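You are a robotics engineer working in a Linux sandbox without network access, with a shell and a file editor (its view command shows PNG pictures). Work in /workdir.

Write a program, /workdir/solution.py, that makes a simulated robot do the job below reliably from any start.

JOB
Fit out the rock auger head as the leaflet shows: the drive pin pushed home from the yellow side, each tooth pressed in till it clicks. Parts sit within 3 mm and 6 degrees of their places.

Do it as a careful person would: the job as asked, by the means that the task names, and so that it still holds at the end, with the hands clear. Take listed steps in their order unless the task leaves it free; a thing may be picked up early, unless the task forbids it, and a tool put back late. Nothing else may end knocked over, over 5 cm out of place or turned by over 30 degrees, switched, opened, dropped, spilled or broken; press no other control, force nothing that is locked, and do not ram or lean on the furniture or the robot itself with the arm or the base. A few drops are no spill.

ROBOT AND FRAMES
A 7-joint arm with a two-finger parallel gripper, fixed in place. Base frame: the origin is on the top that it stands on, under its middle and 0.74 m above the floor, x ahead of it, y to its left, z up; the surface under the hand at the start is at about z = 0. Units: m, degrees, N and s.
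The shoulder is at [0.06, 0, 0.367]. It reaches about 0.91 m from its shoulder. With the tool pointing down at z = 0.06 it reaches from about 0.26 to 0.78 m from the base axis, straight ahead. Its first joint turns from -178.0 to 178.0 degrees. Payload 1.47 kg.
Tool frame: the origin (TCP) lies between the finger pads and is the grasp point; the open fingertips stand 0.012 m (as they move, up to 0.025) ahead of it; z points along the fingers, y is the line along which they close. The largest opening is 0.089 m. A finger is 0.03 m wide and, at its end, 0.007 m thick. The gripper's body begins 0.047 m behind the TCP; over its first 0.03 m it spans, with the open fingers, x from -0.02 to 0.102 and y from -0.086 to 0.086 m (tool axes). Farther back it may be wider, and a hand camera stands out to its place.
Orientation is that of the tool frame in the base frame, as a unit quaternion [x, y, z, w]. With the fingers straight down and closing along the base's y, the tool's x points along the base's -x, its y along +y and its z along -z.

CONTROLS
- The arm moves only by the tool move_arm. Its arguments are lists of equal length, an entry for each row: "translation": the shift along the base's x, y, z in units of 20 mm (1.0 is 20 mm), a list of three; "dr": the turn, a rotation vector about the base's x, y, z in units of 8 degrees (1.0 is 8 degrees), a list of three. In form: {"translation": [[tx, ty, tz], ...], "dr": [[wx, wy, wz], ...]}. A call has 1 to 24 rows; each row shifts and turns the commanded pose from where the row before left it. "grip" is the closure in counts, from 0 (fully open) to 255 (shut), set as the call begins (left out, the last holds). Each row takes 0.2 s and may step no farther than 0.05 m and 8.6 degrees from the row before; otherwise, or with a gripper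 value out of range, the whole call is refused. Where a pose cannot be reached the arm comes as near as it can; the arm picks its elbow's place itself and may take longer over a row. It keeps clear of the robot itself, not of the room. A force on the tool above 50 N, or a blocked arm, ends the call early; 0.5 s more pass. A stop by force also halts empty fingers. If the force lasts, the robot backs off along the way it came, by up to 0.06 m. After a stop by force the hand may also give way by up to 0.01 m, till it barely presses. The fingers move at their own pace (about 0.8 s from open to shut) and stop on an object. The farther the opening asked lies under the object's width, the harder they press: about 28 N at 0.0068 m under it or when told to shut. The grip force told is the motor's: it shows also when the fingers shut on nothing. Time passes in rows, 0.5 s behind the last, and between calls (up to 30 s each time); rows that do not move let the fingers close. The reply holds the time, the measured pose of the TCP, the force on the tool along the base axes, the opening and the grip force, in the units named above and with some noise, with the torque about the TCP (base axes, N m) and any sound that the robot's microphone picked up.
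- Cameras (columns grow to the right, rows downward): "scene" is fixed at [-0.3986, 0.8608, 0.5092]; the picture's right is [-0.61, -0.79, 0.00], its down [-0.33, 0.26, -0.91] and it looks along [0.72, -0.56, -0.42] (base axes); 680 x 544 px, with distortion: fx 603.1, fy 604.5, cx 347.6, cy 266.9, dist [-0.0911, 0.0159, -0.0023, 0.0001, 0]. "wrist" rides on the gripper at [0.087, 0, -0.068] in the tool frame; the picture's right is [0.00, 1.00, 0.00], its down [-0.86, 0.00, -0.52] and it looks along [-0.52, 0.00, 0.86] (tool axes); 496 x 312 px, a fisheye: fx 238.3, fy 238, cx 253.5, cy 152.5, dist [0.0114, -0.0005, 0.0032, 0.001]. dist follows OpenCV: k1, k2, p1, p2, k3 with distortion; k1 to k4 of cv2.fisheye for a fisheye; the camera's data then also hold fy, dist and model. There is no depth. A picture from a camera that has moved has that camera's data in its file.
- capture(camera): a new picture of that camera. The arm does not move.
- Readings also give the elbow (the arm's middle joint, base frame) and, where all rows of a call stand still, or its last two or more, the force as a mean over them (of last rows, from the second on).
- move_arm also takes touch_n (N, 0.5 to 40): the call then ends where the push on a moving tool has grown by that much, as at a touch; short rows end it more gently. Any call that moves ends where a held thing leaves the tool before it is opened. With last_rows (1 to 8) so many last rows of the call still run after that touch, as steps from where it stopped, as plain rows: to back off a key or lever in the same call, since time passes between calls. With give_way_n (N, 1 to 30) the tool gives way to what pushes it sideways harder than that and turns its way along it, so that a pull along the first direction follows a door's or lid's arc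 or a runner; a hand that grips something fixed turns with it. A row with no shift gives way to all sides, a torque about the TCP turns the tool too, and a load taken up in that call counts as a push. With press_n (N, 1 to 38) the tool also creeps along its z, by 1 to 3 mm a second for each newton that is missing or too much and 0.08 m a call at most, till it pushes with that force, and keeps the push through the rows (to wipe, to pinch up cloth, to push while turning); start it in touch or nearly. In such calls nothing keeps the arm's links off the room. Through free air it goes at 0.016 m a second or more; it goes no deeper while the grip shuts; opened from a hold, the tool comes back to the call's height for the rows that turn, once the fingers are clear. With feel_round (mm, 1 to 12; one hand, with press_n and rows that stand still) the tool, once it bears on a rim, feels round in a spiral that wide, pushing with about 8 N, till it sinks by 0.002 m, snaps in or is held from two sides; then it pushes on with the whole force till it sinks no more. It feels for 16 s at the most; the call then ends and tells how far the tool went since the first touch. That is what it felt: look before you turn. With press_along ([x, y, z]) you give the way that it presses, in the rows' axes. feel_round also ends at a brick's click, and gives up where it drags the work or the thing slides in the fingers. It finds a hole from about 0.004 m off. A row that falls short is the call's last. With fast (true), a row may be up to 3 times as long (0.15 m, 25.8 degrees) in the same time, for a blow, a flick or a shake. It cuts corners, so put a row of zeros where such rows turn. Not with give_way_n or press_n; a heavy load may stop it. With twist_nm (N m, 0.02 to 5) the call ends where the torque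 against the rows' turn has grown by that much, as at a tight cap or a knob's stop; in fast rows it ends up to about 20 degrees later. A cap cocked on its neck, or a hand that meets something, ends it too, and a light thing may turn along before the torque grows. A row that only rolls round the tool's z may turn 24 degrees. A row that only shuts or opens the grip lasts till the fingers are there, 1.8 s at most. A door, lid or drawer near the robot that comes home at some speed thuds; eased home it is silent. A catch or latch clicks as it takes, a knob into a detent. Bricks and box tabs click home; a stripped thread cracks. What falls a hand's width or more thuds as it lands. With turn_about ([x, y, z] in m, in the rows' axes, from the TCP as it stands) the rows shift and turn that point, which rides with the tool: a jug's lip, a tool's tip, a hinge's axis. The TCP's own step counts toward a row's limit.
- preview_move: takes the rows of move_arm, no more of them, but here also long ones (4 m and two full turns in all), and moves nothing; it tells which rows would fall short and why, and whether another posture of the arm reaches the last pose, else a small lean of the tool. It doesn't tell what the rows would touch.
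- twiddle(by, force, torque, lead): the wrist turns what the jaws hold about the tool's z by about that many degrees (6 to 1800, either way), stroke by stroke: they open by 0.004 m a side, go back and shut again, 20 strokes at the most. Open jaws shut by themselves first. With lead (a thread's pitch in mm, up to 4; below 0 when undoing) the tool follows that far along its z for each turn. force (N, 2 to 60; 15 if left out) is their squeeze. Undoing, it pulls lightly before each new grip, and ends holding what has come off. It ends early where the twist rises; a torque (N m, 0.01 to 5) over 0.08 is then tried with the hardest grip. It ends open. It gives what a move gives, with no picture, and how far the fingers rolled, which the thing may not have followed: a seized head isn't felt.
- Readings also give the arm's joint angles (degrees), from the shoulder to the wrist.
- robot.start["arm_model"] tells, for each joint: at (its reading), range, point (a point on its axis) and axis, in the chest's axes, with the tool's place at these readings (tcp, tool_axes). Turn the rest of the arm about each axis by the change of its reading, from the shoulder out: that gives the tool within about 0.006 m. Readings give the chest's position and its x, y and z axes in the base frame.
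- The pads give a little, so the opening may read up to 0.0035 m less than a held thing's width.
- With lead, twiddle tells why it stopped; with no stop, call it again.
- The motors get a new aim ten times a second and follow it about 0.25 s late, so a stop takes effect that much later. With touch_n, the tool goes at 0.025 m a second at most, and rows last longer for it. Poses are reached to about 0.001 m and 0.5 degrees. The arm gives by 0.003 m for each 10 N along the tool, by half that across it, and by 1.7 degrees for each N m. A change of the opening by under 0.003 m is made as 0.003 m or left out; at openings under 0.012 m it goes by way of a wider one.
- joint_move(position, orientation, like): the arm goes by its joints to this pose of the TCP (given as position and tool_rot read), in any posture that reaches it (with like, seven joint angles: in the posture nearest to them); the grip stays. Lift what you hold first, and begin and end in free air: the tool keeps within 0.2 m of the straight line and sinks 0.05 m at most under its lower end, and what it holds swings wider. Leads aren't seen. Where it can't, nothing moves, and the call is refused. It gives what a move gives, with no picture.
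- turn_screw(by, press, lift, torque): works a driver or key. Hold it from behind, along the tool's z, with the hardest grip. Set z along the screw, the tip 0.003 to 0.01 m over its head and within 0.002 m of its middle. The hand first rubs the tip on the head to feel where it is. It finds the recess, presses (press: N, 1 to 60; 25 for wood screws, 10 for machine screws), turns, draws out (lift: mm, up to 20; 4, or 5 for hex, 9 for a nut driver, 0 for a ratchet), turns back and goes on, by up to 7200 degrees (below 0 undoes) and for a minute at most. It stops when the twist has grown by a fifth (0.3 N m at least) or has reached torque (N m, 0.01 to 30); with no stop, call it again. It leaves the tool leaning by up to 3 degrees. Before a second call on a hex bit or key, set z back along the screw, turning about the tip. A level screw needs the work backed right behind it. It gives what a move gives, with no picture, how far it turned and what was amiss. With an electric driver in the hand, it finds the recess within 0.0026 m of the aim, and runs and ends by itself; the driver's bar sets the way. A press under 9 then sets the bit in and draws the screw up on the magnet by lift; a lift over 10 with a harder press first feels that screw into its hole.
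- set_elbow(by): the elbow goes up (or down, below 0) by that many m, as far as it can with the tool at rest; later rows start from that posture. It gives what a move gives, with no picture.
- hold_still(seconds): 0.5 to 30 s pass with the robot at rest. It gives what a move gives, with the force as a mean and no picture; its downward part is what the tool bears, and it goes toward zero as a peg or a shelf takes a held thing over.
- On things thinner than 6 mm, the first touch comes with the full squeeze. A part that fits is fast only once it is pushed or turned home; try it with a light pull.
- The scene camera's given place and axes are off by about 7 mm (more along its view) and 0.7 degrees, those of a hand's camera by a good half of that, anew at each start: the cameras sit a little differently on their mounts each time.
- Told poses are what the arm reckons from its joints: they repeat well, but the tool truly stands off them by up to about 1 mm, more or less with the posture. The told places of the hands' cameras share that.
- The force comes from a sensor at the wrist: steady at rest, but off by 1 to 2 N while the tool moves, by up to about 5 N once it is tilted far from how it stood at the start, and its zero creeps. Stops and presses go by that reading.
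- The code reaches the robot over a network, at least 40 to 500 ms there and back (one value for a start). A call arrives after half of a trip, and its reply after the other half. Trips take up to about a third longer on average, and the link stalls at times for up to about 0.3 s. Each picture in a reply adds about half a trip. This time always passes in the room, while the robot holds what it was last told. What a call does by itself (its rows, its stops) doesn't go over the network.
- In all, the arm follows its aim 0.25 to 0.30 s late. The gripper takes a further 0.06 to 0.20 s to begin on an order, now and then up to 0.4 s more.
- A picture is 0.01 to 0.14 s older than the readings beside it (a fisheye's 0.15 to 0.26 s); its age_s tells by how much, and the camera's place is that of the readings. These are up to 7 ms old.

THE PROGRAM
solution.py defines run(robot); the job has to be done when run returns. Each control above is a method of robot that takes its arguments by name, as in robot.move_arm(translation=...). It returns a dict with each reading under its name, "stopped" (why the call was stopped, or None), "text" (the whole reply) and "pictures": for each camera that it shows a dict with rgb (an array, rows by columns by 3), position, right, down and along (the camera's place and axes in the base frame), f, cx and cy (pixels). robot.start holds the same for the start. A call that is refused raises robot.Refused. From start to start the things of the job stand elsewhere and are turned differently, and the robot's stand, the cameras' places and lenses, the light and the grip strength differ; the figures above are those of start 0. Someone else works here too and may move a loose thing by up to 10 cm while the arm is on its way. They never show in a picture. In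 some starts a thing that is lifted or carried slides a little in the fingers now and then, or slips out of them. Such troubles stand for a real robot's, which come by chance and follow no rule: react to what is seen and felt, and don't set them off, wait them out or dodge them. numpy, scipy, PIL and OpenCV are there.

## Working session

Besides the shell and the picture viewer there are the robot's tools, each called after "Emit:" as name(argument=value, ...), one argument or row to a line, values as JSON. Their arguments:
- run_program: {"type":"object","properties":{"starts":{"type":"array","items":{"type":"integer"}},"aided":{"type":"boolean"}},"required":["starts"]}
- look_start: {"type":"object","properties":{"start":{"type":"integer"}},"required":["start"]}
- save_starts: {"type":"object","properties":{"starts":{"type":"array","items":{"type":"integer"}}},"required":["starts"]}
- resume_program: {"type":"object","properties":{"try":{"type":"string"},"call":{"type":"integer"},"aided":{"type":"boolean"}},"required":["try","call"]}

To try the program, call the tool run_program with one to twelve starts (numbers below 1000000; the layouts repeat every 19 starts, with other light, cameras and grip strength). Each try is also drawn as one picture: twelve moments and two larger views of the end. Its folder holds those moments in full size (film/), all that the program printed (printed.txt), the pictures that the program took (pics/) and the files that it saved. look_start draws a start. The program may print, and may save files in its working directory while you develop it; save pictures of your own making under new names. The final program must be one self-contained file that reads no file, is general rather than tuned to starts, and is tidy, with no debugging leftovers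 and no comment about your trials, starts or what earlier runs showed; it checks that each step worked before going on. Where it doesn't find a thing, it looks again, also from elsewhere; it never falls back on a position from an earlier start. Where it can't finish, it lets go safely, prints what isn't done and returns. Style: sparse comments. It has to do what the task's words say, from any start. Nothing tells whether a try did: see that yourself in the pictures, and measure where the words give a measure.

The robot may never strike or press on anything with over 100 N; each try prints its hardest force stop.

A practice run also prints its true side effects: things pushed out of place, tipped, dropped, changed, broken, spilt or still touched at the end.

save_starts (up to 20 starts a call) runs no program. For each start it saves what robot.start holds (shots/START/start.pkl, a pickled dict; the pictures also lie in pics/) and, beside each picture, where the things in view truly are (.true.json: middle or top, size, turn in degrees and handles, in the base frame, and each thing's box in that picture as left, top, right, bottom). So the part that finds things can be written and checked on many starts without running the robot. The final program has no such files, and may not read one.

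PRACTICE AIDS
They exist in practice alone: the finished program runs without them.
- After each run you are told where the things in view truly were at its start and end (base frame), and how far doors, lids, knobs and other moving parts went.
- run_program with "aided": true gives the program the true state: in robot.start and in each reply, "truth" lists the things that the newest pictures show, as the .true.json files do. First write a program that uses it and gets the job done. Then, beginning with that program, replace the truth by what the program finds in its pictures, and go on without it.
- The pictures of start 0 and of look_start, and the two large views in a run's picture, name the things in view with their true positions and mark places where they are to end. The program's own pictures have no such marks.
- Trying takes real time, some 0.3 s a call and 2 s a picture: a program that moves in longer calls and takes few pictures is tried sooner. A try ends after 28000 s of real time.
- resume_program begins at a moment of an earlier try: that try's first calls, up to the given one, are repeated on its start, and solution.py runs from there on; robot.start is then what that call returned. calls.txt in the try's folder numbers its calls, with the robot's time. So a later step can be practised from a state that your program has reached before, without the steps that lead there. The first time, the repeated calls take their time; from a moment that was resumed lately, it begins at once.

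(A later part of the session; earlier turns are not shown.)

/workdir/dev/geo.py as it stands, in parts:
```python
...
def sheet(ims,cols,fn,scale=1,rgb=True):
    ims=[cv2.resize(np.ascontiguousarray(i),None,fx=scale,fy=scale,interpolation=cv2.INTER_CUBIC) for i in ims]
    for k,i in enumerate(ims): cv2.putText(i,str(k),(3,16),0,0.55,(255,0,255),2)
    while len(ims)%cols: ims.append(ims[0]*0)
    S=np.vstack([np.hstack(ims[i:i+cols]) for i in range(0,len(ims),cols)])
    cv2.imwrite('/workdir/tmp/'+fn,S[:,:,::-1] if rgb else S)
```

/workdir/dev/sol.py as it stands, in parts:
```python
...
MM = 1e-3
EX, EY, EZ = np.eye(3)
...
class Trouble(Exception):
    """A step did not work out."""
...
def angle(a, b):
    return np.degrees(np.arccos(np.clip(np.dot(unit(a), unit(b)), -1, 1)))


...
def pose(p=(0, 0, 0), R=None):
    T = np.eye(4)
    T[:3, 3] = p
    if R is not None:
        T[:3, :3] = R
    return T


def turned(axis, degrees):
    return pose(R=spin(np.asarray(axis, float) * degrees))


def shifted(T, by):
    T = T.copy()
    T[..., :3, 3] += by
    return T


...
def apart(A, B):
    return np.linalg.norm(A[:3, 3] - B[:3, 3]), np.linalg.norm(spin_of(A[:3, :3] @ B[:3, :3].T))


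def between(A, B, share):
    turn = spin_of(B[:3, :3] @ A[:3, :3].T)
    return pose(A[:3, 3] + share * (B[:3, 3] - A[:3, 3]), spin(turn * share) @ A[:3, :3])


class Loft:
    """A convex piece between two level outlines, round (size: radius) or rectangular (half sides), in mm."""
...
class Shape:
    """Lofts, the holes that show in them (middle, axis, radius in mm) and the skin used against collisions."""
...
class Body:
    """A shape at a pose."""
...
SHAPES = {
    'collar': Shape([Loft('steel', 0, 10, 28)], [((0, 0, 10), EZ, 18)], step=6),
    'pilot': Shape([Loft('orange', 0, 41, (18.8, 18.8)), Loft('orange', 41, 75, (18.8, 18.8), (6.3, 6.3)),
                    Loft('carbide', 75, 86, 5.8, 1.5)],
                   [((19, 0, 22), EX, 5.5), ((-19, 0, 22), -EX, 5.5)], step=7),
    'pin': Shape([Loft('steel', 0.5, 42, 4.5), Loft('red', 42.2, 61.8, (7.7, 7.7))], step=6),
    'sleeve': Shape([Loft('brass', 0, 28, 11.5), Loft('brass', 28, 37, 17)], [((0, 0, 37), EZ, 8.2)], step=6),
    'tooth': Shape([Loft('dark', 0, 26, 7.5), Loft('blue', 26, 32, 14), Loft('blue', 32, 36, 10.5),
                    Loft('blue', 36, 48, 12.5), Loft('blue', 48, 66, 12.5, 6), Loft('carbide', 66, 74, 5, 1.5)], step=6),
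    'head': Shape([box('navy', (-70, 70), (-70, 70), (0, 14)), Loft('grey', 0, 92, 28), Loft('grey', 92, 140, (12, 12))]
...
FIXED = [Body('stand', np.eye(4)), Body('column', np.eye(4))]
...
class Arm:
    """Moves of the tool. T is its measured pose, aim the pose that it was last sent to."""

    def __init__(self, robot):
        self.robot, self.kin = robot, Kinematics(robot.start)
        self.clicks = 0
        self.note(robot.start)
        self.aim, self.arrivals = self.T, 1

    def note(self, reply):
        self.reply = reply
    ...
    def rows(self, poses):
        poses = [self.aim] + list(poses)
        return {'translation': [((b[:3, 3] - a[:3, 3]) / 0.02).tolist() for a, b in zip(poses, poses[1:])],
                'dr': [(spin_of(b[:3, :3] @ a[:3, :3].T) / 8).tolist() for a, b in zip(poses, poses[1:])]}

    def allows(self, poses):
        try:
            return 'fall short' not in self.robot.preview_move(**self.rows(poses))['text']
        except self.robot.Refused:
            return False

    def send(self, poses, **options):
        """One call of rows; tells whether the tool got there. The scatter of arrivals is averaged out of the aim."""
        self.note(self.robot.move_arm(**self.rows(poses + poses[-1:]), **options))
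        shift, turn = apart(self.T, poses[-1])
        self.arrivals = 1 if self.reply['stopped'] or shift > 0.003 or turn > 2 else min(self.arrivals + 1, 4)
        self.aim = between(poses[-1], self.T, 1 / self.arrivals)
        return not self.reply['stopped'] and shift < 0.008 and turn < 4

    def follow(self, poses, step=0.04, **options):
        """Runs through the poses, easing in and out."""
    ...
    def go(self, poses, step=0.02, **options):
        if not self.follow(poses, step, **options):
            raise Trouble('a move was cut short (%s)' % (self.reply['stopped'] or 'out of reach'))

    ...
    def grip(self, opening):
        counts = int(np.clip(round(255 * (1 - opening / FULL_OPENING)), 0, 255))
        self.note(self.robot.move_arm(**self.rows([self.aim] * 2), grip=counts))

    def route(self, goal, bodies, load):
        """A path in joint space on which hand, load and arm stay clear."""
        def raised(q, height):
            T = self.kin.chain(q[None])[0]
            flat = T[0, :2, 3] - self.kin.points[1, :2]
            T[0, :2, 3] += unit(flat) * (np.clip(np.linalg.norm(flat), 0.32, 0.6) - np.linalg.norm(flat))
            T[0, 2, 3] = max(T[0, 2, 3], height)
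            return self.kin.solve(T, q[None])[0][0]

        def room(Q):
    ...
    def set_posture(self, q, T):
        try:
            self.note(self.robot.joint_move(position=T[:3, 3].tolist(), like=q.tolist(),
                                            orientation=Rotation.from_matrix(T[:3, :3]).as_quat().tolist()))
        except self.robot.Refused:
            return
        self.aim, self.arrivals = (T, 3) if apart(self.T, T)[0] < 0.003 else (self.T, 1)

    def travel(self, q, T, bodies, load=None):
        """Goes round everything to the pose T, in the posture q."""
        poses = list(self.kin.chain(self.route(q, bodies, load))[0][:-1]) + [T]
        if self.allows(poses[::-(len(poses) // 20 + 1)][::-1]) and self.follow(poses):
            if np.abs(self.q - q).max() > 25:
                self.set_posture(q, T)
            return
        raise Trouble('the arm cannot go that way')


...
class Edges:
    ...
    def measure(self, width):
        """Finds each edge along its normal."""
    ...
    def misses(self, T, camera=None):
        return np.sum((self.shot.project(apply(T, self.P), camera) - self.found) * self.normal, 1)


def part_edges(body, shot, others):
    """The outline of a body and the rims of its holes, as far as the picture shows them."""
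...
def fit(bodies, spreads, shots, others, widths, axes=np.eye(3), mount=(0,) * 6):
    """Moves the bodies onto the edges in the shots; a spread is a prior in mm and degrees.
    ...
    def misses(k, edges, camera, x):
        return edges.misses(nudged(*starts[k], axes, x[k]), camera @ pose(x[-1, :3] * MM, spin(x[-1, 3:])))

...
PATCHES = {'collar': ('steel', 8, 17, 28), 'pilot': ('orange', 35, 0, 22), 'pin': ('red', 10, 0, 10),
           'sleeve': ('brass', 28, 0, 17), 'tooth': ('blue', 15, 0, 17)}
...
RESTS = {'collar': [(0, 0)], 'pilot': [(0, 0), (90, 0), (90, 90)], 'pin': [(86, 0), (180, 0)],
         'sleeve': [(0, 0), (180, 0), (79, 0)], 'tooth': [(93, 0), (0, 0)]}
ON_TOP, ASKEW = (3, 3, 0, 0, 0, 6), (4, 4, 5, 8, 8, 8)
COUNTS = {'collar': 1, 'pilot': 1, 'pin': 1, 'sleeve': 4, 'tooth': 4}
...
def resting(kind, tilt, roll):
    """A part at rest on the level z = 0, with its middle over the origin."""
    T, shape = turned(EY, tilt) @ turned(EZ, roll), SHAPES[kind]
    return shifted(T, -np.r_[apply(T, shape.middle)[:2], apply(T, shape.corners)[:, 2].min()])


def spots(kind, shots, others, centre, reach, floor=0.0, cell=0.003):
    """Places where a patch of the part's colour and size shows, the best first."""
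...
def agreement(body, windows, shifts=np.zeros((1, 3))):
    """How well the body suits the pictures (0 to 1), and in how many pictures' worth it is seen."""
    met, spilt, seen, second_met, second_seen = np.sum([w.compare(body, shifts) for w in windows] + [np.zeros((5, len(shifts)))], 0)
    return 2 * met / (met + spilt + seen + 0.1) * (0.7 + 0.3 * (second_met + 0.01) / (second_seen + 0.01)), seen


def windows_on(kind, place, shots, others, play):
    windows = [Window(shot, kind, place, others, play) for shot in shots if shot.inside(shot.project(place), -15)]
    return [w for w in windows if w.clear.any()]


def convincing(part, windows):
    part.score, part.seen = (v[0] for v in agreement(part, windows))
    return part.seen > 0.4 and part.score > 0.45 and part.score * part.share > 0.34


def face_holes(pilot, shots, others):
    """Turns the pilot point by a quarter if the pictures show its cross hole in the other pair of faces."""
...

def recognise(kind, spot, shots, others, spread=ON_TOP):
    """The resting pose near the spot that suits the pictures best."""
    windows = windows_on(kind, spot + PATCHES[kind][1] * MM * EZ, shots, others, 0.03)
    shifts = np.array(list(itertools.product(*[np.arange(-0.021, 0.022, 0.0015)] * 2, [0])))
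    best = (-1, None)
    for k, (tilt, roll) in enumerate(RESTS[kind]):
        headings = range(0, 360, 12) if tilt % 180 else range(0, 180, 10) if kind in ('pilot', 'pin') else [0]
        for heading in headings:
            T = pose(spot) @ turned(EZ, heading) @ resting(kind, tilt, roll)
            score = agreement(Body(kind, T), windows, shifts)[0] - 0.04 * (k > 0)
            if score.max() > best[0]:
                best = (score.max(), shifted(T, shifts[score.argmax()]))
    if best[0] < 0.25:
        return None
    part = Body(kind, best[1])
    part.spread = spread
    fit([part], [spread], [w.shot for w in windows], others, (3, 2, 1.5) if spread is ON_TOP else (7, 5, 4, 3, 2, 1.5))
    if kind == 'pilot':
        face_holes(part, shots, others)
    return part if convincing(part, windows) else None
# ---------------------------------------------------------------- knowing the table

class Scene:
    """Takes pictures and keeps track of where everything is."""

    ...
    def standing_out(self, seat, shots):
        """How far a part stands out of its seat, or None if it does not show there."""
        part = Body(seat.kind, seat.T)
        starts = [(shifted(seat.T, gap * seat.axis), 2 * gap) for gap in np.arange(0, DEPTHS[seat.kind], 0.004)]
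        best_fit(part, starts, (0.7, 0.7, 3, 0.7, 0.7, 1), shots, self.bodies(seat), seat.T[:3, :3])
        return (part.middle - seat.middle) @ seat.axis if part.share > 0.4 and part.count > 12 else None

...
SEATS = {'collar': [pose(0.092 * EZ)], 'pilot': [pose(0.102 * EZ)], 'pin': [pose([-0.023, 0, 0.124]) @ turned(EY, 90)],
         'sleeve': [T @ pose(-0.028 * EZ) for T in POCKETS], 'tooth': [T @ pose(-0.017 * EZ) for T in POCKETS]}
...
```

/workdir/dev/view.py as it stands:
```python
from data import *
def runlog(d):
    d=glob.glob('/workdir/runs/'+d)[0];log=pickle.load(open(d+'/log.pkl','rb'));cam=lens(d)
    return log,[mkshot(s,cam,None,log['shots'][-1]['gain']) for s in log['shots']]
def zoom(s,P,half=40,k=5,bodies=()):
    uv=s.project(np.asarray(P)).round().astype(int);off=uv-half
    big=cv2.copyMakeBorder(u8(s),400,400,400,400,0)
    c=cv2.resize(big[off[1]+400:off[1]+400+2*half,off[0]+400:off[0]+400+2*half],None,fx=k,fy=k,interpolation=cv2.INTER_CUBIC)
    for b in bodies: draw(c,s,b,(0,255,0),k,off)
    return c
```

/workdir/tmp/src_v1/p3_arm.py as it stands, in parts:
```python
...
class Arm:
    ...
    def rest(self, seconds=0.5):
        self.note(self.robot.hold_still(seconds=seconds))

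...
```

```bash
cd /workdir; for s in 0 3; do echo == $s; grep -v "head shift\|press 1.5\|home True" runs/013_start$s/log.txt | cut -c1-150 | awk '/PICK tooth/{f=1} f' | head -110; done; grep -B3 -A3 "cannot go" runs/013_start3/log.txt | cut -c1-160
```

```text
== 0
 389.5 PICK tooth [0.45 0.27 0.01] lean 60t w25 cost 0.5
 399.3    looked #45 True 1.8mm 0.1deg  4
 409.7    in hand #46 [ 0.  -0.  -0.3] [0.  1.9 0. ] 0.49 31 w25.9
 409.7 INSERT tooth 8 cost 0.3 short 0
 421.1    in hand #47 [-1.6  0.1  3.6] [ 0.  -3.5  0. ] 0.65 47 w25.9
 421.1 RECOVER <run_path>.Trouble: the tooth has slid in the fingers
 421.1 INSERT tooth 8 cost 0.4 short 0
 423.7    in hand #48 [ 0.  0. -0.] [ 0.  -0.1  0. ] 0.65 47 w25.9
 426.3    touch True p[ 0.3 -0.3 23.4] r[ 0.  -0.1  0.2] F[ 1. -0. -3.] w25.9
 429.7    press 10  p[ 0.5 -0.6 -0.3] r[ 0.4 -0.8  0.8] F[2. 1. 9.] w25.9
 434.8    HEARD snap
 434.8    press 25  p[ 0.7  0.1 -2.1] r[-0.3 -2.6  0.9] F[ 1.  3. 22.] w25.9
 441.4    standing tooth #49 4.6
 441.4 PICK tooth [0.34 0.07 0.01] lean 60t w25 cost 0.5
 452.7    looked #50 True 3.0mm 1.6deg  3
 462.6    STOPPED stopped in row 10: the held thing left the tool; the commanded pose is now the measured one [0.38 0.04 0.11] 0.0
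 462.6 RECOVER <run_path>.Trouble: a move was cut short (stopped in row 10: the held thing left the tool; the commanded pose is now the measured one)
 469.2 SEARCHED ('tooth', array([0.38, 0.04, 0.11])) True #51 [array([0.38, 0.24, 0.01]), array([0.2 , 0.19, 0.01]), array([0.4 , 0.03, 0.01])]
 469.2 PICK tooth [0.4  0.03 0.01] lean 60t w25 cost 0.5
 474.9    looked #52 True 1.8mm 0.2deg  3
 485.4    in hand #53 [0.3 0.  0.4] [0.  4.6 0. ] 0.52 30 w25.5
 485.4 INSERT tooth 10 cost 0.3 short 0
 490.3    in hand #54 [0.9 0.2 0.5] [ 0.  -0.4  0. ] 0.65 37 w25.5
 494.3    touch True p[ 0.3 -0.2  4.4] r[-0.2  0.  -0.2] F[-0. -1.  1.] w25.5
 496.8    press 10  p[-0.2 -0.3  4.1] r[-0.  -0.4 -0.3] F[ 0. -1.  9.] w25.5
 501.9    press 25  p[-0.6 -0.1  3.5] r[ 0.  -1.5 -0.4] F[-0. -3. 22.] w25.5
 507.6    standing tooth #55 6.2
 507.6    home False
 507.6 DRIVE tooth 10
 516.4    touch True p[ 0.7 -0.2  1.8] r[-0.1  0.  -0.2] F[0. 1. 0.] w0.0
 520.0    HEARD snap
 520.0    press 38  p[ 0.3 -0.1  0.2] r[ 1.6 -0.9 -0.1] F[-3. -2. 37.] w0.0
 524.3 PICK tooth [0.2  0.19 0.01] lean 90s w28 cost 0.6
 531.0    looked #57 True 0.9mm 1.0deg  2
 541.6    in hand #58 [ 0.2  0.1 -0.1] [-0.  -0.2 -0.1] 0.81 67 w27.8
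 541.6 SETDOWN (array([0.16, 0.52, 0.01]), np.float64(0.0))
 546.3    in hand #59 [ 0.3 -0.   0.4] [0.  0.6 0. ] 0.65 52 w27.8
 551.7    touch (3, 0.004) True 5.2
 555.9 PICK tooth [0.16 0.52 0.01] lean 45s w25 cost 0.6
 560.6    looked #61 True 0.9mm 0.4deg  2
 568.6    STOPPED stopped in row 4: the held thing left the tool; the commanded pose is now the measured one [0.13 0.53 0.06] 0.0
 568.6 RECOVER <run_path>.Trouble: a move was cut short (stopped in row 4: the held thing left the tool; the commanded pose is now the measured one)
 576.1 SEARCHED ('tooth', array([0.13, 0.53, 0.06])) True #62 [array([0.38, 0.24, 0.01]), array([0.16, 0.52, 0.01])]
 576.1 PICK tooth [0.16 0.52 0.01] lean 45s w25 cost 0.6
 581.0    looked #63 True 0.5mm 0.2deg  2
 591.4    in hand #64 [ 0.2 -0.1  0.2] [-0. -0.  0.] 0.62 61 w25.9
 591.4 INSERT tooth 7 cost 0.1 short 0
 595.8    in hand #65 [-0. -0. -0.] [ 0.  0. -0.] 0.59 58 w25.9
 599.8    touch True p[-0.3  0.5  4.4] r[-0.3 -0.   0.1] F[ 1.  0. -2.] w25.9
 602.2    press 10  p[-1.  -0.4  2. ] r[-0.1 -0.8  0.4] F[1. 1. 9.] w25.9
 607.3    HEARD snap
 607.3    press 25  p[-1.3 -0.2  0.3] r[ 0.3 -2.9  0.9] F[ 2.  3. 23.] w25.9
 613.2    standing tooth #66 1.2
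 613.2 PICK tooth [0.38 0.24 0.01] lean 120s w25 cost 1.5
 620.5    looked #67 True 1.1mm 0.8deg  1
 630.8    in hand #68 [ 0.3  0.  -0.1] [ 0.  -0.5  0. ] 0.71 37 w26.3
 630.8 SETDOWN (array([0.16, 0.52, 0.01]), np.float64(0.2))
 639.2    in hand #69 [1.1 0.1 0.2] [-0.  -0.2 -0. ] 0.90 47 w26.3
 644.7    touch (3, 0.004) True 4.2
 649.0 PICK tooth [0.16 0.52 0.01] lean 60t w25 cost 0.8
 658.0    looked #71 True 1.5mm 0.1deg  1
 668.3    in hand #72 [-0.2 -0.3 -0.4] [-0.  2. -0.] 0.48 29 w25.9
 668.3 INSERT tooth 9 cost 0.5 short 0
 681.7    in hand #73 [ 0.4 -0.1  0.4] [0.  0.1 0. ] 0.70 38 w25.5
 683.8    touch True p[ 0.7  0.4 30.1] r[ 0.2 -0.1 -0.4] F[ 0. -0. -2.] w25.5
 687.6    press 10  p[ 0.1 -0.9  6.4] r[ 0.7 -1.   0.2] F[-0. -0.  8.] w25.5
 692.7    HEARD snap
 692.7    press 25  p[-1.  -1.3  4.5] r[ 2.3 -2.   0.5] F[-5. -2. 22.] w25.5
 698.9    standing tooth #74 8.4
 719.0    standing pilot #77 3.3
 719.0    standing pin #77 0.1
 719.0    standing tooth #77 2.0
 719.0    standing tooth #77 2.5
 719.0    standing tooth #77 1.4
 719.0    standing tooth #77 1.0
 719.0 DRIVE pilot 1
 732.2    touch True p[-0.9  0.2 -0.4] r[ 0.2 -0.2  0.2] F[ 0. -0. -0.] w0.0
 735.9    press 38  p[-0.5  0.7 -0.7] r[-1.5  0.9  0.3] F[ 2.  3. 37.] w0.0
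 758.4    standing pilot #81 3.3
 758.4    standing pin #81 0.6
 758.4    standing tooth #81 2.6
 758.4    standing tooth #81 2.8
 758.4    standing tooth #81 1.5
 758.4    standing tooth #81 1.2
 764.8 END ['1 x pilot point', '2 x tooth'] cpu 57
== 3
 452.3 PICK tooth [ 0.51 -0.17  0.01] lean 60t w25 cost 0.5
 464.8    looked #41 True 0.7mm 0.3deg  4
 477.5    in hand #42 [-0.4  0.2 -0.4] [0.  2.3 0. ] 0.54 32 w26.1
 477.5 INSERT tooth 8 cost 0.3 short 0
 484.2    in hand #43 [ 0.1 -0.2  0.1] [-0.   0.2 -0. ] 0.55 35 w26.1
 489.7    touch True p[-0.6 -0.1  3.3] r[-0.1 -0.2  0. ] F[-1.  1.  2.] w26.1
 493.2    HEARD snap
 493.2    press 25  p[-1.9  0.1  1. ] r[-0.  -2.5  0.7] F[-2.  3. 22.] w26.1
 500.3    standing tooth #44 4.6
 500.3 PICK tooth [0.41 0.14 0.01] lean 60t w25 cost 0.5
 509.9    looked #45 True 0.4mm 0.0deg  3
 522.7    in hand #46 [-0.3  0.1 -0.4] [0.  2.6 0. ] 0.46 25 w25.5
 522.7 INSERT tooth 10 cost 0.3 short 0
 533.9    in hand #47 [ 0.3 -0.1  0.6] [-0. -5. -0.] 0.77 44 w25.5
 539.6    touch True p[-0.2  0.   4.7] r[ 0.   1.2 -0. ] F[ 1.  0. -0.] w25.5
 542.4    press 10  p[0.3 0.6 3.1] r[ 0.1  0.3 -0.3] F[ 0. -1.  8.] w25.5
 548.3    HEARD snap
 548.3    press 25  p[-0.5  0.5  0.6] r[-0.3 -2.7 -0.6] F[-1. -3. 24.] w25.5
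 555.3    standing tooth #48 2.7
 555.3 PICK tooth [0.31 0.05 0.01] lean 60t w25 cost 0.5
 565.4    looked #49 True 2.1mm 1.9deg  2
 578.8    in hand #50 [-0.4  0.1 -0.4] [0.  1.6 0. ] 0.48 31 w26.1
 578.8 INSERT tooth 7 cost 0.5 short 0
 592.2    in hand #51 [-2.2 -0.1  3.4] [-0.  -5.6 -0. ] 0.63 44 w26.1
 592.2 RECOVER <run_path>.Trouble: the tooth has slid in the fingers
 592.2 INSERT tooth 9 cost 0.5 short 0
 606.9    in hand #52 [0.2 0.  0.2] [-0.   0.1 -0. ] 0.60 42 w26.1
 611.0    touch True p[-0.5  0.2 21.2] r[ 0.2  0.2 -0. ] F[ 0. -0. -0.] w26.1
 614.6    press 10  p[ 0.3 -0.  -0. ] r[-0.2 -0.9 -0.3] F[-1. -2.  8.] w25.5
 620.5    press 25  p[ 0.5 -0.  -1. ] r[-0.4 -3.3 -0.2] F[-2. -2. 22.] w26.1
 627.6    standing tooth #53 4.3
 627.6    home False
 627.6 DRIVE tooth 9
 640.2    touch True p[-0.4 -0.7  1.9] r[-0.2 -0.  -0.2] F[-1. -0.  2.] w0.0
 644.3    HEARD snap
 644.3    press 38  p[-0.9 -0.6  0.3] r[ 0.8 -2.  -0.1] F[-5. -2. 38.] w0.0
 649.3 PICK tooth [ 0.27 -0.04  0.01] lean 45s w25 cost 1.1
 660.4    looked #55 True 0.6mm 0.6deg  1
 673.2    in hand #56 [0.2 0.1 0.2] [-0.  0.  0.] 0.73 66 w26.4
 673.2 INSERT tooth 7 cost 0.1 short 0
 684.7    in hand #57 [ 0.   0.  -0.1] [ 0.  0. -0.] 0.61 54 w26.1
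 690.2    touch True p[-0.1  0.3  2.7] r[-0.   0.1  0. ] F[-0.  0.  1.] w26.1
 693.6    press 25  p[-1.7 -0.9  0.9] r[ 0.1 -2.4  0.9] F[ 0.  4. 22.] w26.1
 700.6    standing tooth #58 3.3
 700.6    home False
 700.6 DRIVE tooth 7
 716.6    touch True p[-0.5 -0.3  1.1] r[ 0.  -0.2  0.2] F[-1.  0.  0.] w0.0
 720.7    HEARD snap
 720.7    press 38  p[-0.7 -0.7 -0.5] r[-0.4  0.6  0.2] F[ 2.  5. 38.] w0.0
 752.7    standing pilot #62 2.9
 752.7    standing pin #62 -0.3
 752.7    standing tooth #62 2.2
 752.7    standing tooth #62 3.0
 752.7    standing tooth #62 1.7
 752.7    standing tooth #62 1.4
 752.7 DRIVE pilot 1
 768.2    touch True p[-0.3 -0.9 -1. ] r[0.2 0.1 0. ] F[-0.  0.  2.] w0.0
 772.2    press 38  p[-0.1 -0.4 -1.4] r[-1.4  1.   0.2] F[ 3.  4. 38.] w0.0
 777.5 DRIVE tooth 8
 792.1    touch True p[0.3 1.1 0.4] r[-0.2 -0.1 -0.1] F[ 0. -1.  1.] w0.0
 796.1    press 20  p[0.3 0.9 0.3] r[-0.1  0.  -0.1] F[-0.  4. 20.] w0.0
 828.3    standing pilot #67 2.8
 828.3    standing pin #67 0.3
 828.3    standing tooth #67 2.0
 828.3    standing tooth #67 2.7
 828.3    standing tooth #67 1.5
 828.3    standing tooth #67 1.4
 836.5 END ['1 x pilot point', '1 x tooth'] cpu 50
  70.9 INSERT collar 0 cost 0.0 short 0
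  75.3    HEARD thud
  75.3    STOPPED stopped in row 5: the held thing left the tool; the commanded pose is now the measured one [0.67 0.17 0.2 ] 0.0
  75.3 RECOVER <run_path>.Trouble: the arm cannot go that way
  80.5 SEARCHED ('collar', array([0.67, 0.17, 0.2 ])) True #9 [array([0.7 , 0.2 , 0.01])]
  80.5 PICK collar [0.7  0.2  0.01] lean 0t w56 cost 0.0
  87.6    looked #10 True 0.5mm 0.0deg  11
```

```bash
cd /workdir/dev; cat > t_insp.py <<'E'
from view import *
log,S=runlog(sys.argv[1]);H=log['head'];ims=[]
seats=[Body(k,H@T) for k in COUNTS for T in SEATS[k]]
for i in map(int,sys.argv[2:]):
    s=S[i]
    for b in (seats[1],seats[8]):
        P=b.middle+0.012*b.axis
        ims+=[zoom(s,P,48,4),zoom(s,P,48,4,[b])]
geo.sheet(ims,4,'a.png')
E
python3 t_insp.py 013_start0 75 76 77
```

```text
(no output)
```

View /workdir/tmp/a.png

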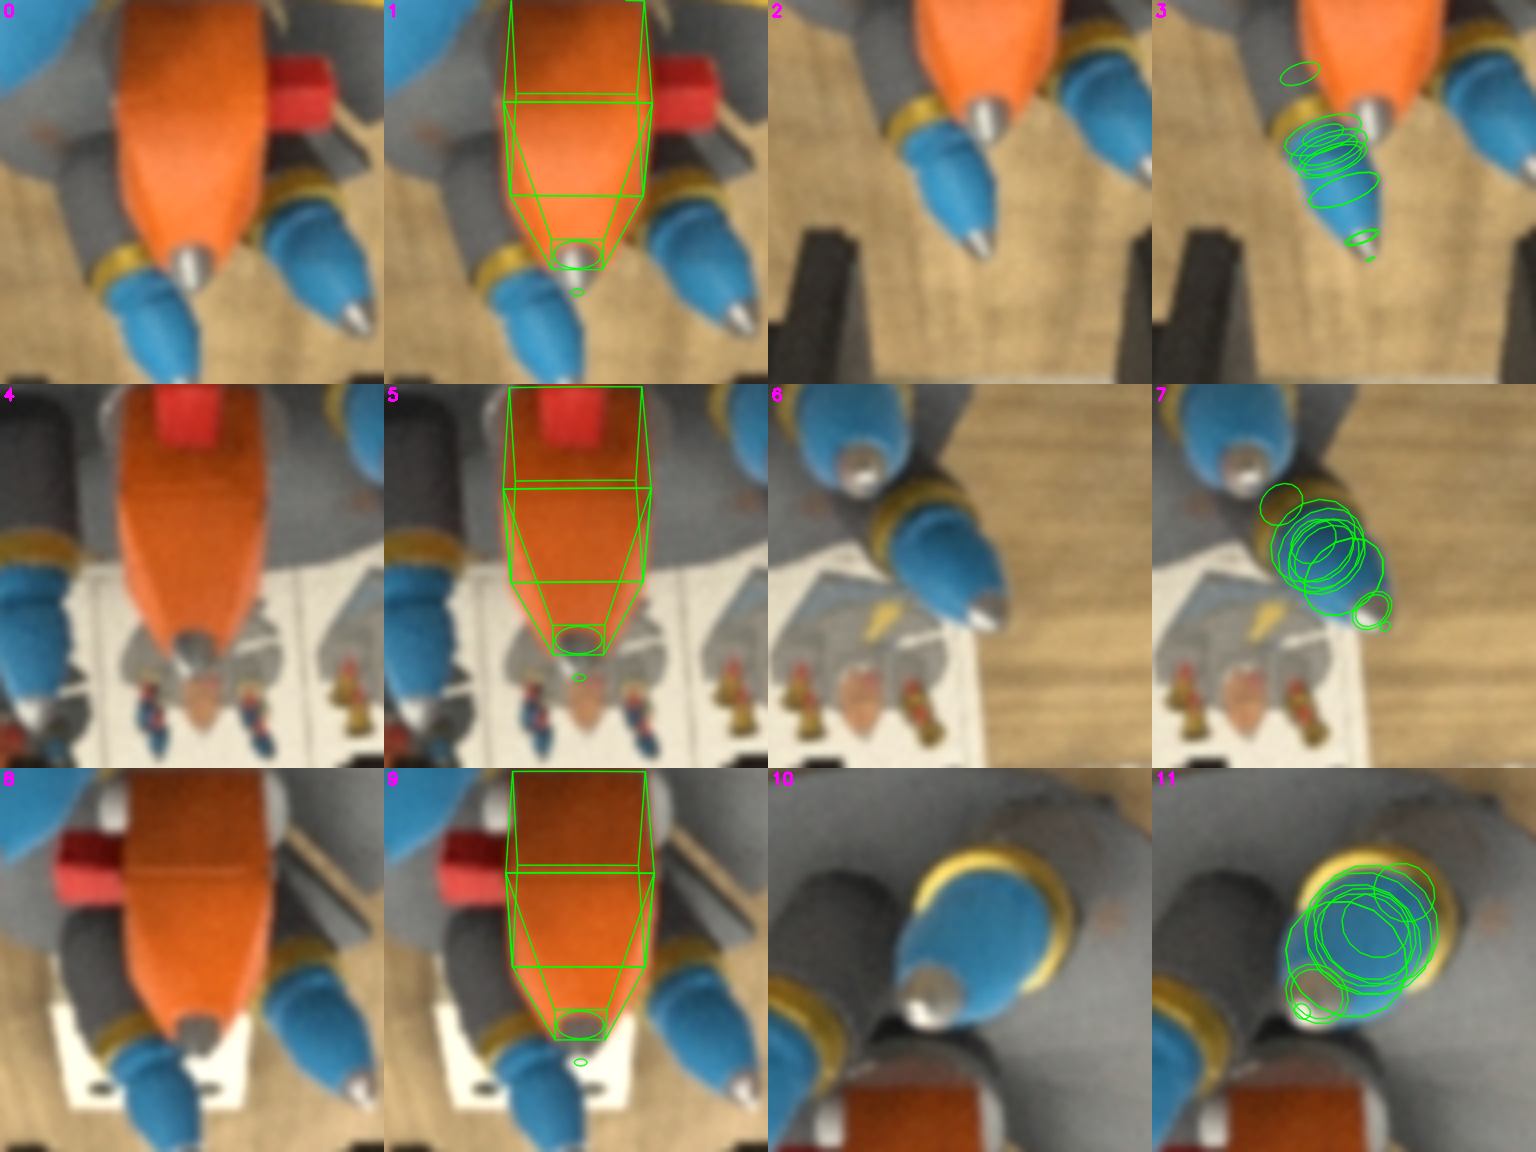

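```bash
cd /workdir/dev; cat > t_cal.py <<'E'
from view import *
from scipy.optimize import least_squares
import sol
def pilot(x): return Shape([Loft('orange', 0, x[0], (x[1], x[1])), Loft('orange', x[0], x[2], (x[1], x[1]), (x[3], x[3])),Loft('carbide', x[2], 86, 5.8, 1.5)],[((19, 0, 22), EX, 5.5), ((-19, 0, 22), -EX, 5.5)])
def tooth(x): return Shape([Loft('dark', 0, 26, 7.5), Loft('blue', 26, 32, x[0]), Loft('blue', 32, 36, 10.5),Loft('blue', 36, x[1], x[2]), Loft('blue', x[1], x[3], x[2], x[4]), Loft('carbide', x[3], 74, 5, 1.5)])
sets=[]
for run in ('012_start15','013_start0','013_start3'):
    log,S=runlog(run);H=log['head'];seats=[Body(k,H@T) for k in COUNTS for T in SEATS[k]]
    idx=[i for i,d in enumerate(log['shots']) if d['nfit']==11][-4:-1];print(run,idx)
    sets.append((H,seats,[S[i] for i in idx]))
def cost(kind,sh):
    r=[]
    for H,seats,shots in sets:
        for b in seats:
            if b.kind!=kind: continue
            for s in shots:
                e=part_edges(Body(kind,b.T,sh),s,[o for o in seats if o is not b]+[Body('head',H)])
                if len(e.P)<3: continue
                e.measure(2.5);m=e.misses(b.T)*np.linalg.norm(b.middle-s.T[:3,3])/238*1e3
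                r.append(np.c_[e.P[:,2]*1e3,-m,e.weight,np.hypot(e.P[:,0],e.P[:,1])*1e3])
    return np.vstack(r)
for kind,sh in (('pilot',pilot([41,18.8,75,6.3])),('tooth',tooth([14,48,12.5,66,6]))):
    r=cost(kind,sh);r=r[r[:,2]>0.3]
    print(kind)
    for z in range(0,80,4):
        q=r[(r[:,0]>=z)&(r[:,0]<z+4)]
        if len(q)>3: print('  z',z,len(q),'out %.2f'%np.median(q[:,1]),'mad %.2f'%np.median(np.abs(q[:,1]-np.median(q[:,1]))))
E
python3 t_cal.py
```

```text
012_start15 [59]
013_start0 [79, 80, 81]
013_start3 [65, 66, 67]
pilot
  z 0 96 out 0.12 mad 0.26
  z 4 14 out 0.29 mad 0.27
  z 8 28 out 0.31 mad 0.22
  z 12 14 out 0.17 mad 0.17
  z 16 14 out 0.05 mad 0.14
  z 20 28 out 0.14 mad 0.25
  z 24 13 out 0.24 mad 0.30
  z 28 12 out -0.01 mad 0.27
  z 32 20 out 0.17 mad 0.34
  z 36 10 out 0.24 mad 0.42
  z 40 285 out 0.42 mad 0.28
  z 44 13 out 1.39 mad 0.40
  z 48 28 out 1.52 mad 0.43
  z 52 14 out 1.46 mad 0.34
  z 56 28 out 1.21 mad 0.29
  z 60 14 out 1.06 mad 0.26
  z 64 28 out 0.98 mad 0.24
  z 68 14 out 1.14 mad 0.31
  z 72 34 out 1.55 mad 0.47
tooth
  z 24 239 out -0.76 mad 0.32
  z 28 100 out -0.30 mad 0.25
  z 32 189 out -0.08 mad 0.32
  z 36 73 out 0.18 mad 0.50
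  z 40 86 out 0.14 mad 0.41
  z 44 107 out 0.25 mad 0.29
  z 48 418 out 0.64 mad 0.38
  z 52 107 out 0.77 mad 0.36
  z 56 103 out 0.81 mad 0.43
  z 60 100 out 1.02 mad 0.43
  z 64 138 out 1.21 mad 0.43
```

```bash
cd /workdir/dev; cat >> t_cal.py <<'E'
print('-----')
for kind,sh in (('pilot',pilot([43.5,18.9,76,7])),('tooth',tooth([13.7,49.5,12.6,66.5,6.8]))):
    r=cost(kind,sh);r=r[r[:,2]>0.3]
    print(kind,[(z,round(np.median(r[(r[:,0]>=z)&(r[:,0]<z+4),1]),1)) for z in range(0,80,4) if ((r[:,0]>=z)&(r[:,0]<z+4)).sum()>3])
    SHAPES[kind]=sh
    for H,seats,shots in sets:
        sc=Scene.__new__(Scene);sc.head=Body('head',H);sc.block=sc.leaflet=None;sc.loose=[];sc.fitted=seats
        print([None if g is None else round(g*1e3,1) for g in (sc.standing_out(b,shots) for b in seats if b.kind==kind)])
E
python3 t_cal.py | sed -n '/-----/,$p' | sed 's/np.float64//g'
```

```text
-----
pilot [(0, (0.1)), (4, (0.2)), (8, (0.2)), (12, (0.1)), (16, (-0.0)), (20, (0.0)), (24, (0.3)), (28, (0.0)), (32, (0.3)), (36, (0.2)), (40, (0.1)), (44, (0.8)), (48, (0.4)), (52, (0.4)), (56, (0.0)), (60, (-0.2)), (64, (-0.4)), (68, (0.0)), (72, (0.4)), (76, (0.7))]
[(-0.7)]
[(0.6)]
[(0.1)]
tooth [(24, (-0.5)), (28, (-0.0)), (32, (0.1)), (36, (0.2)), (40, (0.2)), (44, (0.2)), (48, (0.3)), (52, (0.1)), (56, (0.1)), (60, (0.2)), (64, (0.5))]
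[(1.6), (0.4), (2.4), (0.2)]
[(1.5), (1.4), (0.5), (0.6)]
[(1.0), (1.5), (0.6), (0.2)]
```

```bash
cd /workdir/src; mkdir -p ../tmp/src_v2; cp *.py ../tmp/src_v2/; python3 - <<'E'
import re
def sub(fn,a,b):
    s=open(fn).read();assert s.count(a)==1,(fn,a,s.count(a));open(fn,'w').write(s.replace(a,b))
sub('p2_shapes.py',"""Loft('orange', 0, 41, (18.8, 18.8)), Loft('orange', 41, 75, (18.8, 18.8), (6.3, 6.3)),
                    Loft('carbide', 75, 86, 5.8, 1.5)]""","""Loft('orange', 0, 43.5, (18.9, 18.9)), Loft('orange', 43.5, 76, (18.9, 18.9), (7, 7)),
                    Loft('carbide', 76, 86, 5.8, 1.5)]""")
sub('p2_shapes.py',"[((0, 0, 37), EZ, 8.2)], step=6),","\n                    [((0, 0, 37), EZ, 8.2), ((0, 0, 0), -EZ, 8.2)], step=6),")
sub('p2_shapes.py',"17)], \n","17)],\n")
sub('p2_shapes.py',"Loft('blue', 26, 32, 14)","Loft('blue', 26, 32, 13.8)")
sub('p2_shapes.py',"Loft('blue', 36, 48, 12.5), Loft('blue', 48, 66, 12.5, 6), Loft('carbide', 66, 74, 5, 1.5)]","Loft('blue', 36, 49.5, 12.6), Loft('blue', 49.5, 66.5, 12.6, 6.8), Loft('carbide', 66.5, 74, 5, 1.5)]")

sub('p3_arm.py',"""        self.aim, self.arrivals = self.T, 1

    def note(""","""        self.aim, self.arrivals, self.wake = self.T, 1, self.T[:3, 3]

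    def note(""")
sub('p3_arm.py','''"""Moves of the tool. T is its measured pose, aim the pose that it was last sent to."""''','''"""Moves of the tool. T is its measured pose, aim the pose that it was last sent to, wake its place a moment ago."""''')
sub('p3_arm.py',"""        self.aim = between(poses[-1], self.T, 1 / self.arrivals)
""","""        self.aim = between(poses[-1], self.T, 1 / self.arrivals)
        self.wake = poses[max(np.argmin([apart(self.T, T)[0] for T in poses]) - 5, 0)][:3, 3]
""")
sub('p3_arm.py',"""raise Trouble('a move was cut short (%s)' % (self.reply['stopped'] or 'out of reach'))""","""raise Trouble('a move was cut short')""")
sub('p3_arm.py',"""        self.note(self.robot.move_arm(**self.rows([self.aim] * 2), grip=counts))
""","""        self.note(self.robot.move_arm(**self.rows([self.aim] * 2), grip=counts))
        self.settle()

    def settle(self):
        \"\"\"Waits till the fingers are at rest.\"\"\"
        for _ in range(4):
            before = self.opening
            self.note(self.robot.move_arm(**self.rows([self.aim])))
            if abs(self.opening - before) < 0.0012:
                break
""")
sub('p3_arm.py',"""        if self.allows(poses[::-(len(poses) // 20 + 1)][::-1]) and self.follow(poses):
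            if np.abs(self.q - q).max() > 25:
                self.set_posture(q, T)
            return
        raise Trouble('the arm cannot go that way')
""","""        if not self.allows(poses[::-(len(poses) // 20 + 1)][::-1]):
            raise Trouble('the arm cannot go that way')
        self.go(poses, 0.04)
        if np.abs(self.q - q).max() > 25:
            self.set_posture(q, T)
""")

s=open('p5_finding.py').read()
i=s.index('def recognise(')
s=s[:i]+'''def recognise(kind, spot, shots, others, spread=ON_TOP):
    """The resting pose near the spot that suits the pictures best."""
    windows = windows_on(kind, spot + PATCHES[kind][1] * MM * EZ, shots, others, 0.03)
    shifts = np.array(list(itertools.product(*[np.arange(-0.021, 0.022, 0.0015)] * 2, [0])))
    drafts, found = [], []
    for tilt, roll in RESTS[kind]:
        headings = range(0, 360, 12) if tilt % 180 else range(0, 180, 10) if kind in ('pilot', 'pin') else [0]
        Ts = [pose(spot) @ turned(EZ, heading) @ resting(kind, tilt, roll) for heading in headings]
        scores = np.array([agreement(Body(kind, T), windows, shifts)[0] for T in Ts])
        i, j = np.unravel_index(scores.argmax(), scores.shape)
        drafts.append((scores[i, j], shifted(Ts[i], shifts[j])))
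    for k, (score, T) in enumerate(drafts):
        if score > max(0.25, max(d[0] for d in drafts) - 0.15):
            part = Body(kind, T)
            part.spread, part.floor, part.examined = spread, spot[2], False
            fit([part], [spread], [w.shot for w in windows], others, (3, 2, 1.5) if spread is ON_TOP else (7, 5, 4, 3, 2, 1.5))
            if convincing(part, windows):
                found.append((part.score * part.share - 0.06 * (k > 0), k, part))
    part = max(found)[2] if found else None
    if part and kind == 'pilot':
        face_holes(part, shots, others)
    return part

'''
open('p5_finding.py','w').write(s)
E
cd ../dev; ./build.sh; cat > t_rec.py <<'E'
from view import *
import sol
log,S=runlog(sys.argv[1]);kind=sys.argv[2];P=np.array(eval(sys.argv[3]))
for grp in sys.argv[4:]:
    idx=eval(grp);shots=[S[i] for i in idx]
    bs=[Body(k,T) for k,T in log['shots'][idx[-1]]['bodies']];bs=[b for b in bs if not(b.kind==kind and np.linalg.norm(b.middle-P)<0.04)]
    conv=sol.convincing
    def c(part,w):
        r=conv(part,w);print('   cand tilt %.0f score %.2f share %.2f n %d'%(angle(part.axis,EZ),part.score,part.share,part.count),r);return r
    sol.convincing=c
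    for sp in spots(kind,shots,bs,P,0.04)[:1]:
        p=recognise(kind,sp,shots,bs+FIXED)
        print(idx,[round(angle(s.T[:3,3]-P,EZ)) for s in shots],p and (p.middle*1e3,round(angle(p.axis,EZ))))
    sol.convincing=conv
E
python3 t_rec.py 013_start1 sleeve "[0.52,-0.24,0.02]" "[29]" "[30]" "[31]" "[30,31]" "[29,30,31]"; python3 t_rec.py 013_start2 sleeve "[0.31,0.39,0.02]" "[36]" "[37]" "[38]" "[39]" "[40]" "[38,39]";python3 t_rec.py 013_start1 sleeve "[0.45,-0.24,0.02]" "[28]" "[0,1,2]" "[14]"
```

```text
   cand tilt 0 score 0.85 share 0.45 n 32 True
   cand tilt 180 score 0.91 share 1.00 n 76 True
[29] [14] (array([ 525.46, -245.93,   18.5 ]), 180)
   cand tilt 0 score 0.84 share 0.38 n 26 False
   cand tilt 180 score 0.92 share 0.97 n 74 True
   cand tilt 79 score 0.82 share 0.31 n 29 False
[30] [26] (array([ 524.85, -246.29,   18.5 ]), 180)
   cand tilt 0 score 0.81 share 0.58 n 33 True
   cand tilt 180 score 0.91 share 1.00 n 57 True
[31] [0] (array([ 524.79, -246.33,   18.5 ]), 180)
   cand tilt 180 score 0.94 share 0.98 n 131 True
[30, 31] [26, 0] (array([ 524.83, -246.3 ,   18.5 ]), 180)
   cand tilt 180 score 0.94 share 0.99 n 206 True
[29, 30, 31] [14, 26, 0] (array([ 524.98, -246.17,   18.5 ]), 180)
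   cand tilt 0 score 0.85 share 0.47 n 19 True
   cand tilt 180 score 0.90 share 0.91 n 30 True
   cand tilt 79 score 0.80 share 0.58 n 34 True
[38] [22] (array([312.24, 387.97,  18.5 ]), 180)
   cand tilt 0 score 0.75 share 0.20 n 12 False
   cand tilt 180 score 0.87 share 0.85 n 51 True
   cand tilt 79 score 0.77 share 0.38 n 29 False
[39] [31] (array([312.57, 388.22,  18.5 ]), 180)
   cand tilt 0 score 0.76 share 0.36 n 36 False
   cand tilt 180 score 0.91 share 0.89 n 81 True
   cand tilt 79 score 0.80 share 0.33 n 36 False
[38, 39] [22, 31] (array([312.55, 388.17,  18.5 ]), 180)
   cand tilt 0 score 0.91 share 0.90 n 63 True
   cand tilt 180 score 0.83 share 0.34 n 26 False
   cand tilt 79 score 0.83 share 0.32 n 23 False
[28] [26] (array([ 445.7 , -238.25,   18.5 ]), 0)
   cand tilt 0 score 0.83 share 0.64 n 117 True
   cand tilt 180 score 0.72 share 0.45 n 88 False
   cand tilt 79 score 0.78 share 0.47 n 86 True
[0, 1, 2] [15, 26, 35] (array([ 446.46, -240.94,   18.5 ]), 0)
   cand tilt 0 score 0.84 share 0.93 n 54 True
   cand tilt 180 score 0.76 share 0.35 n 20 False
   cand tilt 79 score 0.80 share 0.53 n 28 True
[14] [40] (array([ 445.88, -238.65,   18.5 ]), 0)
```

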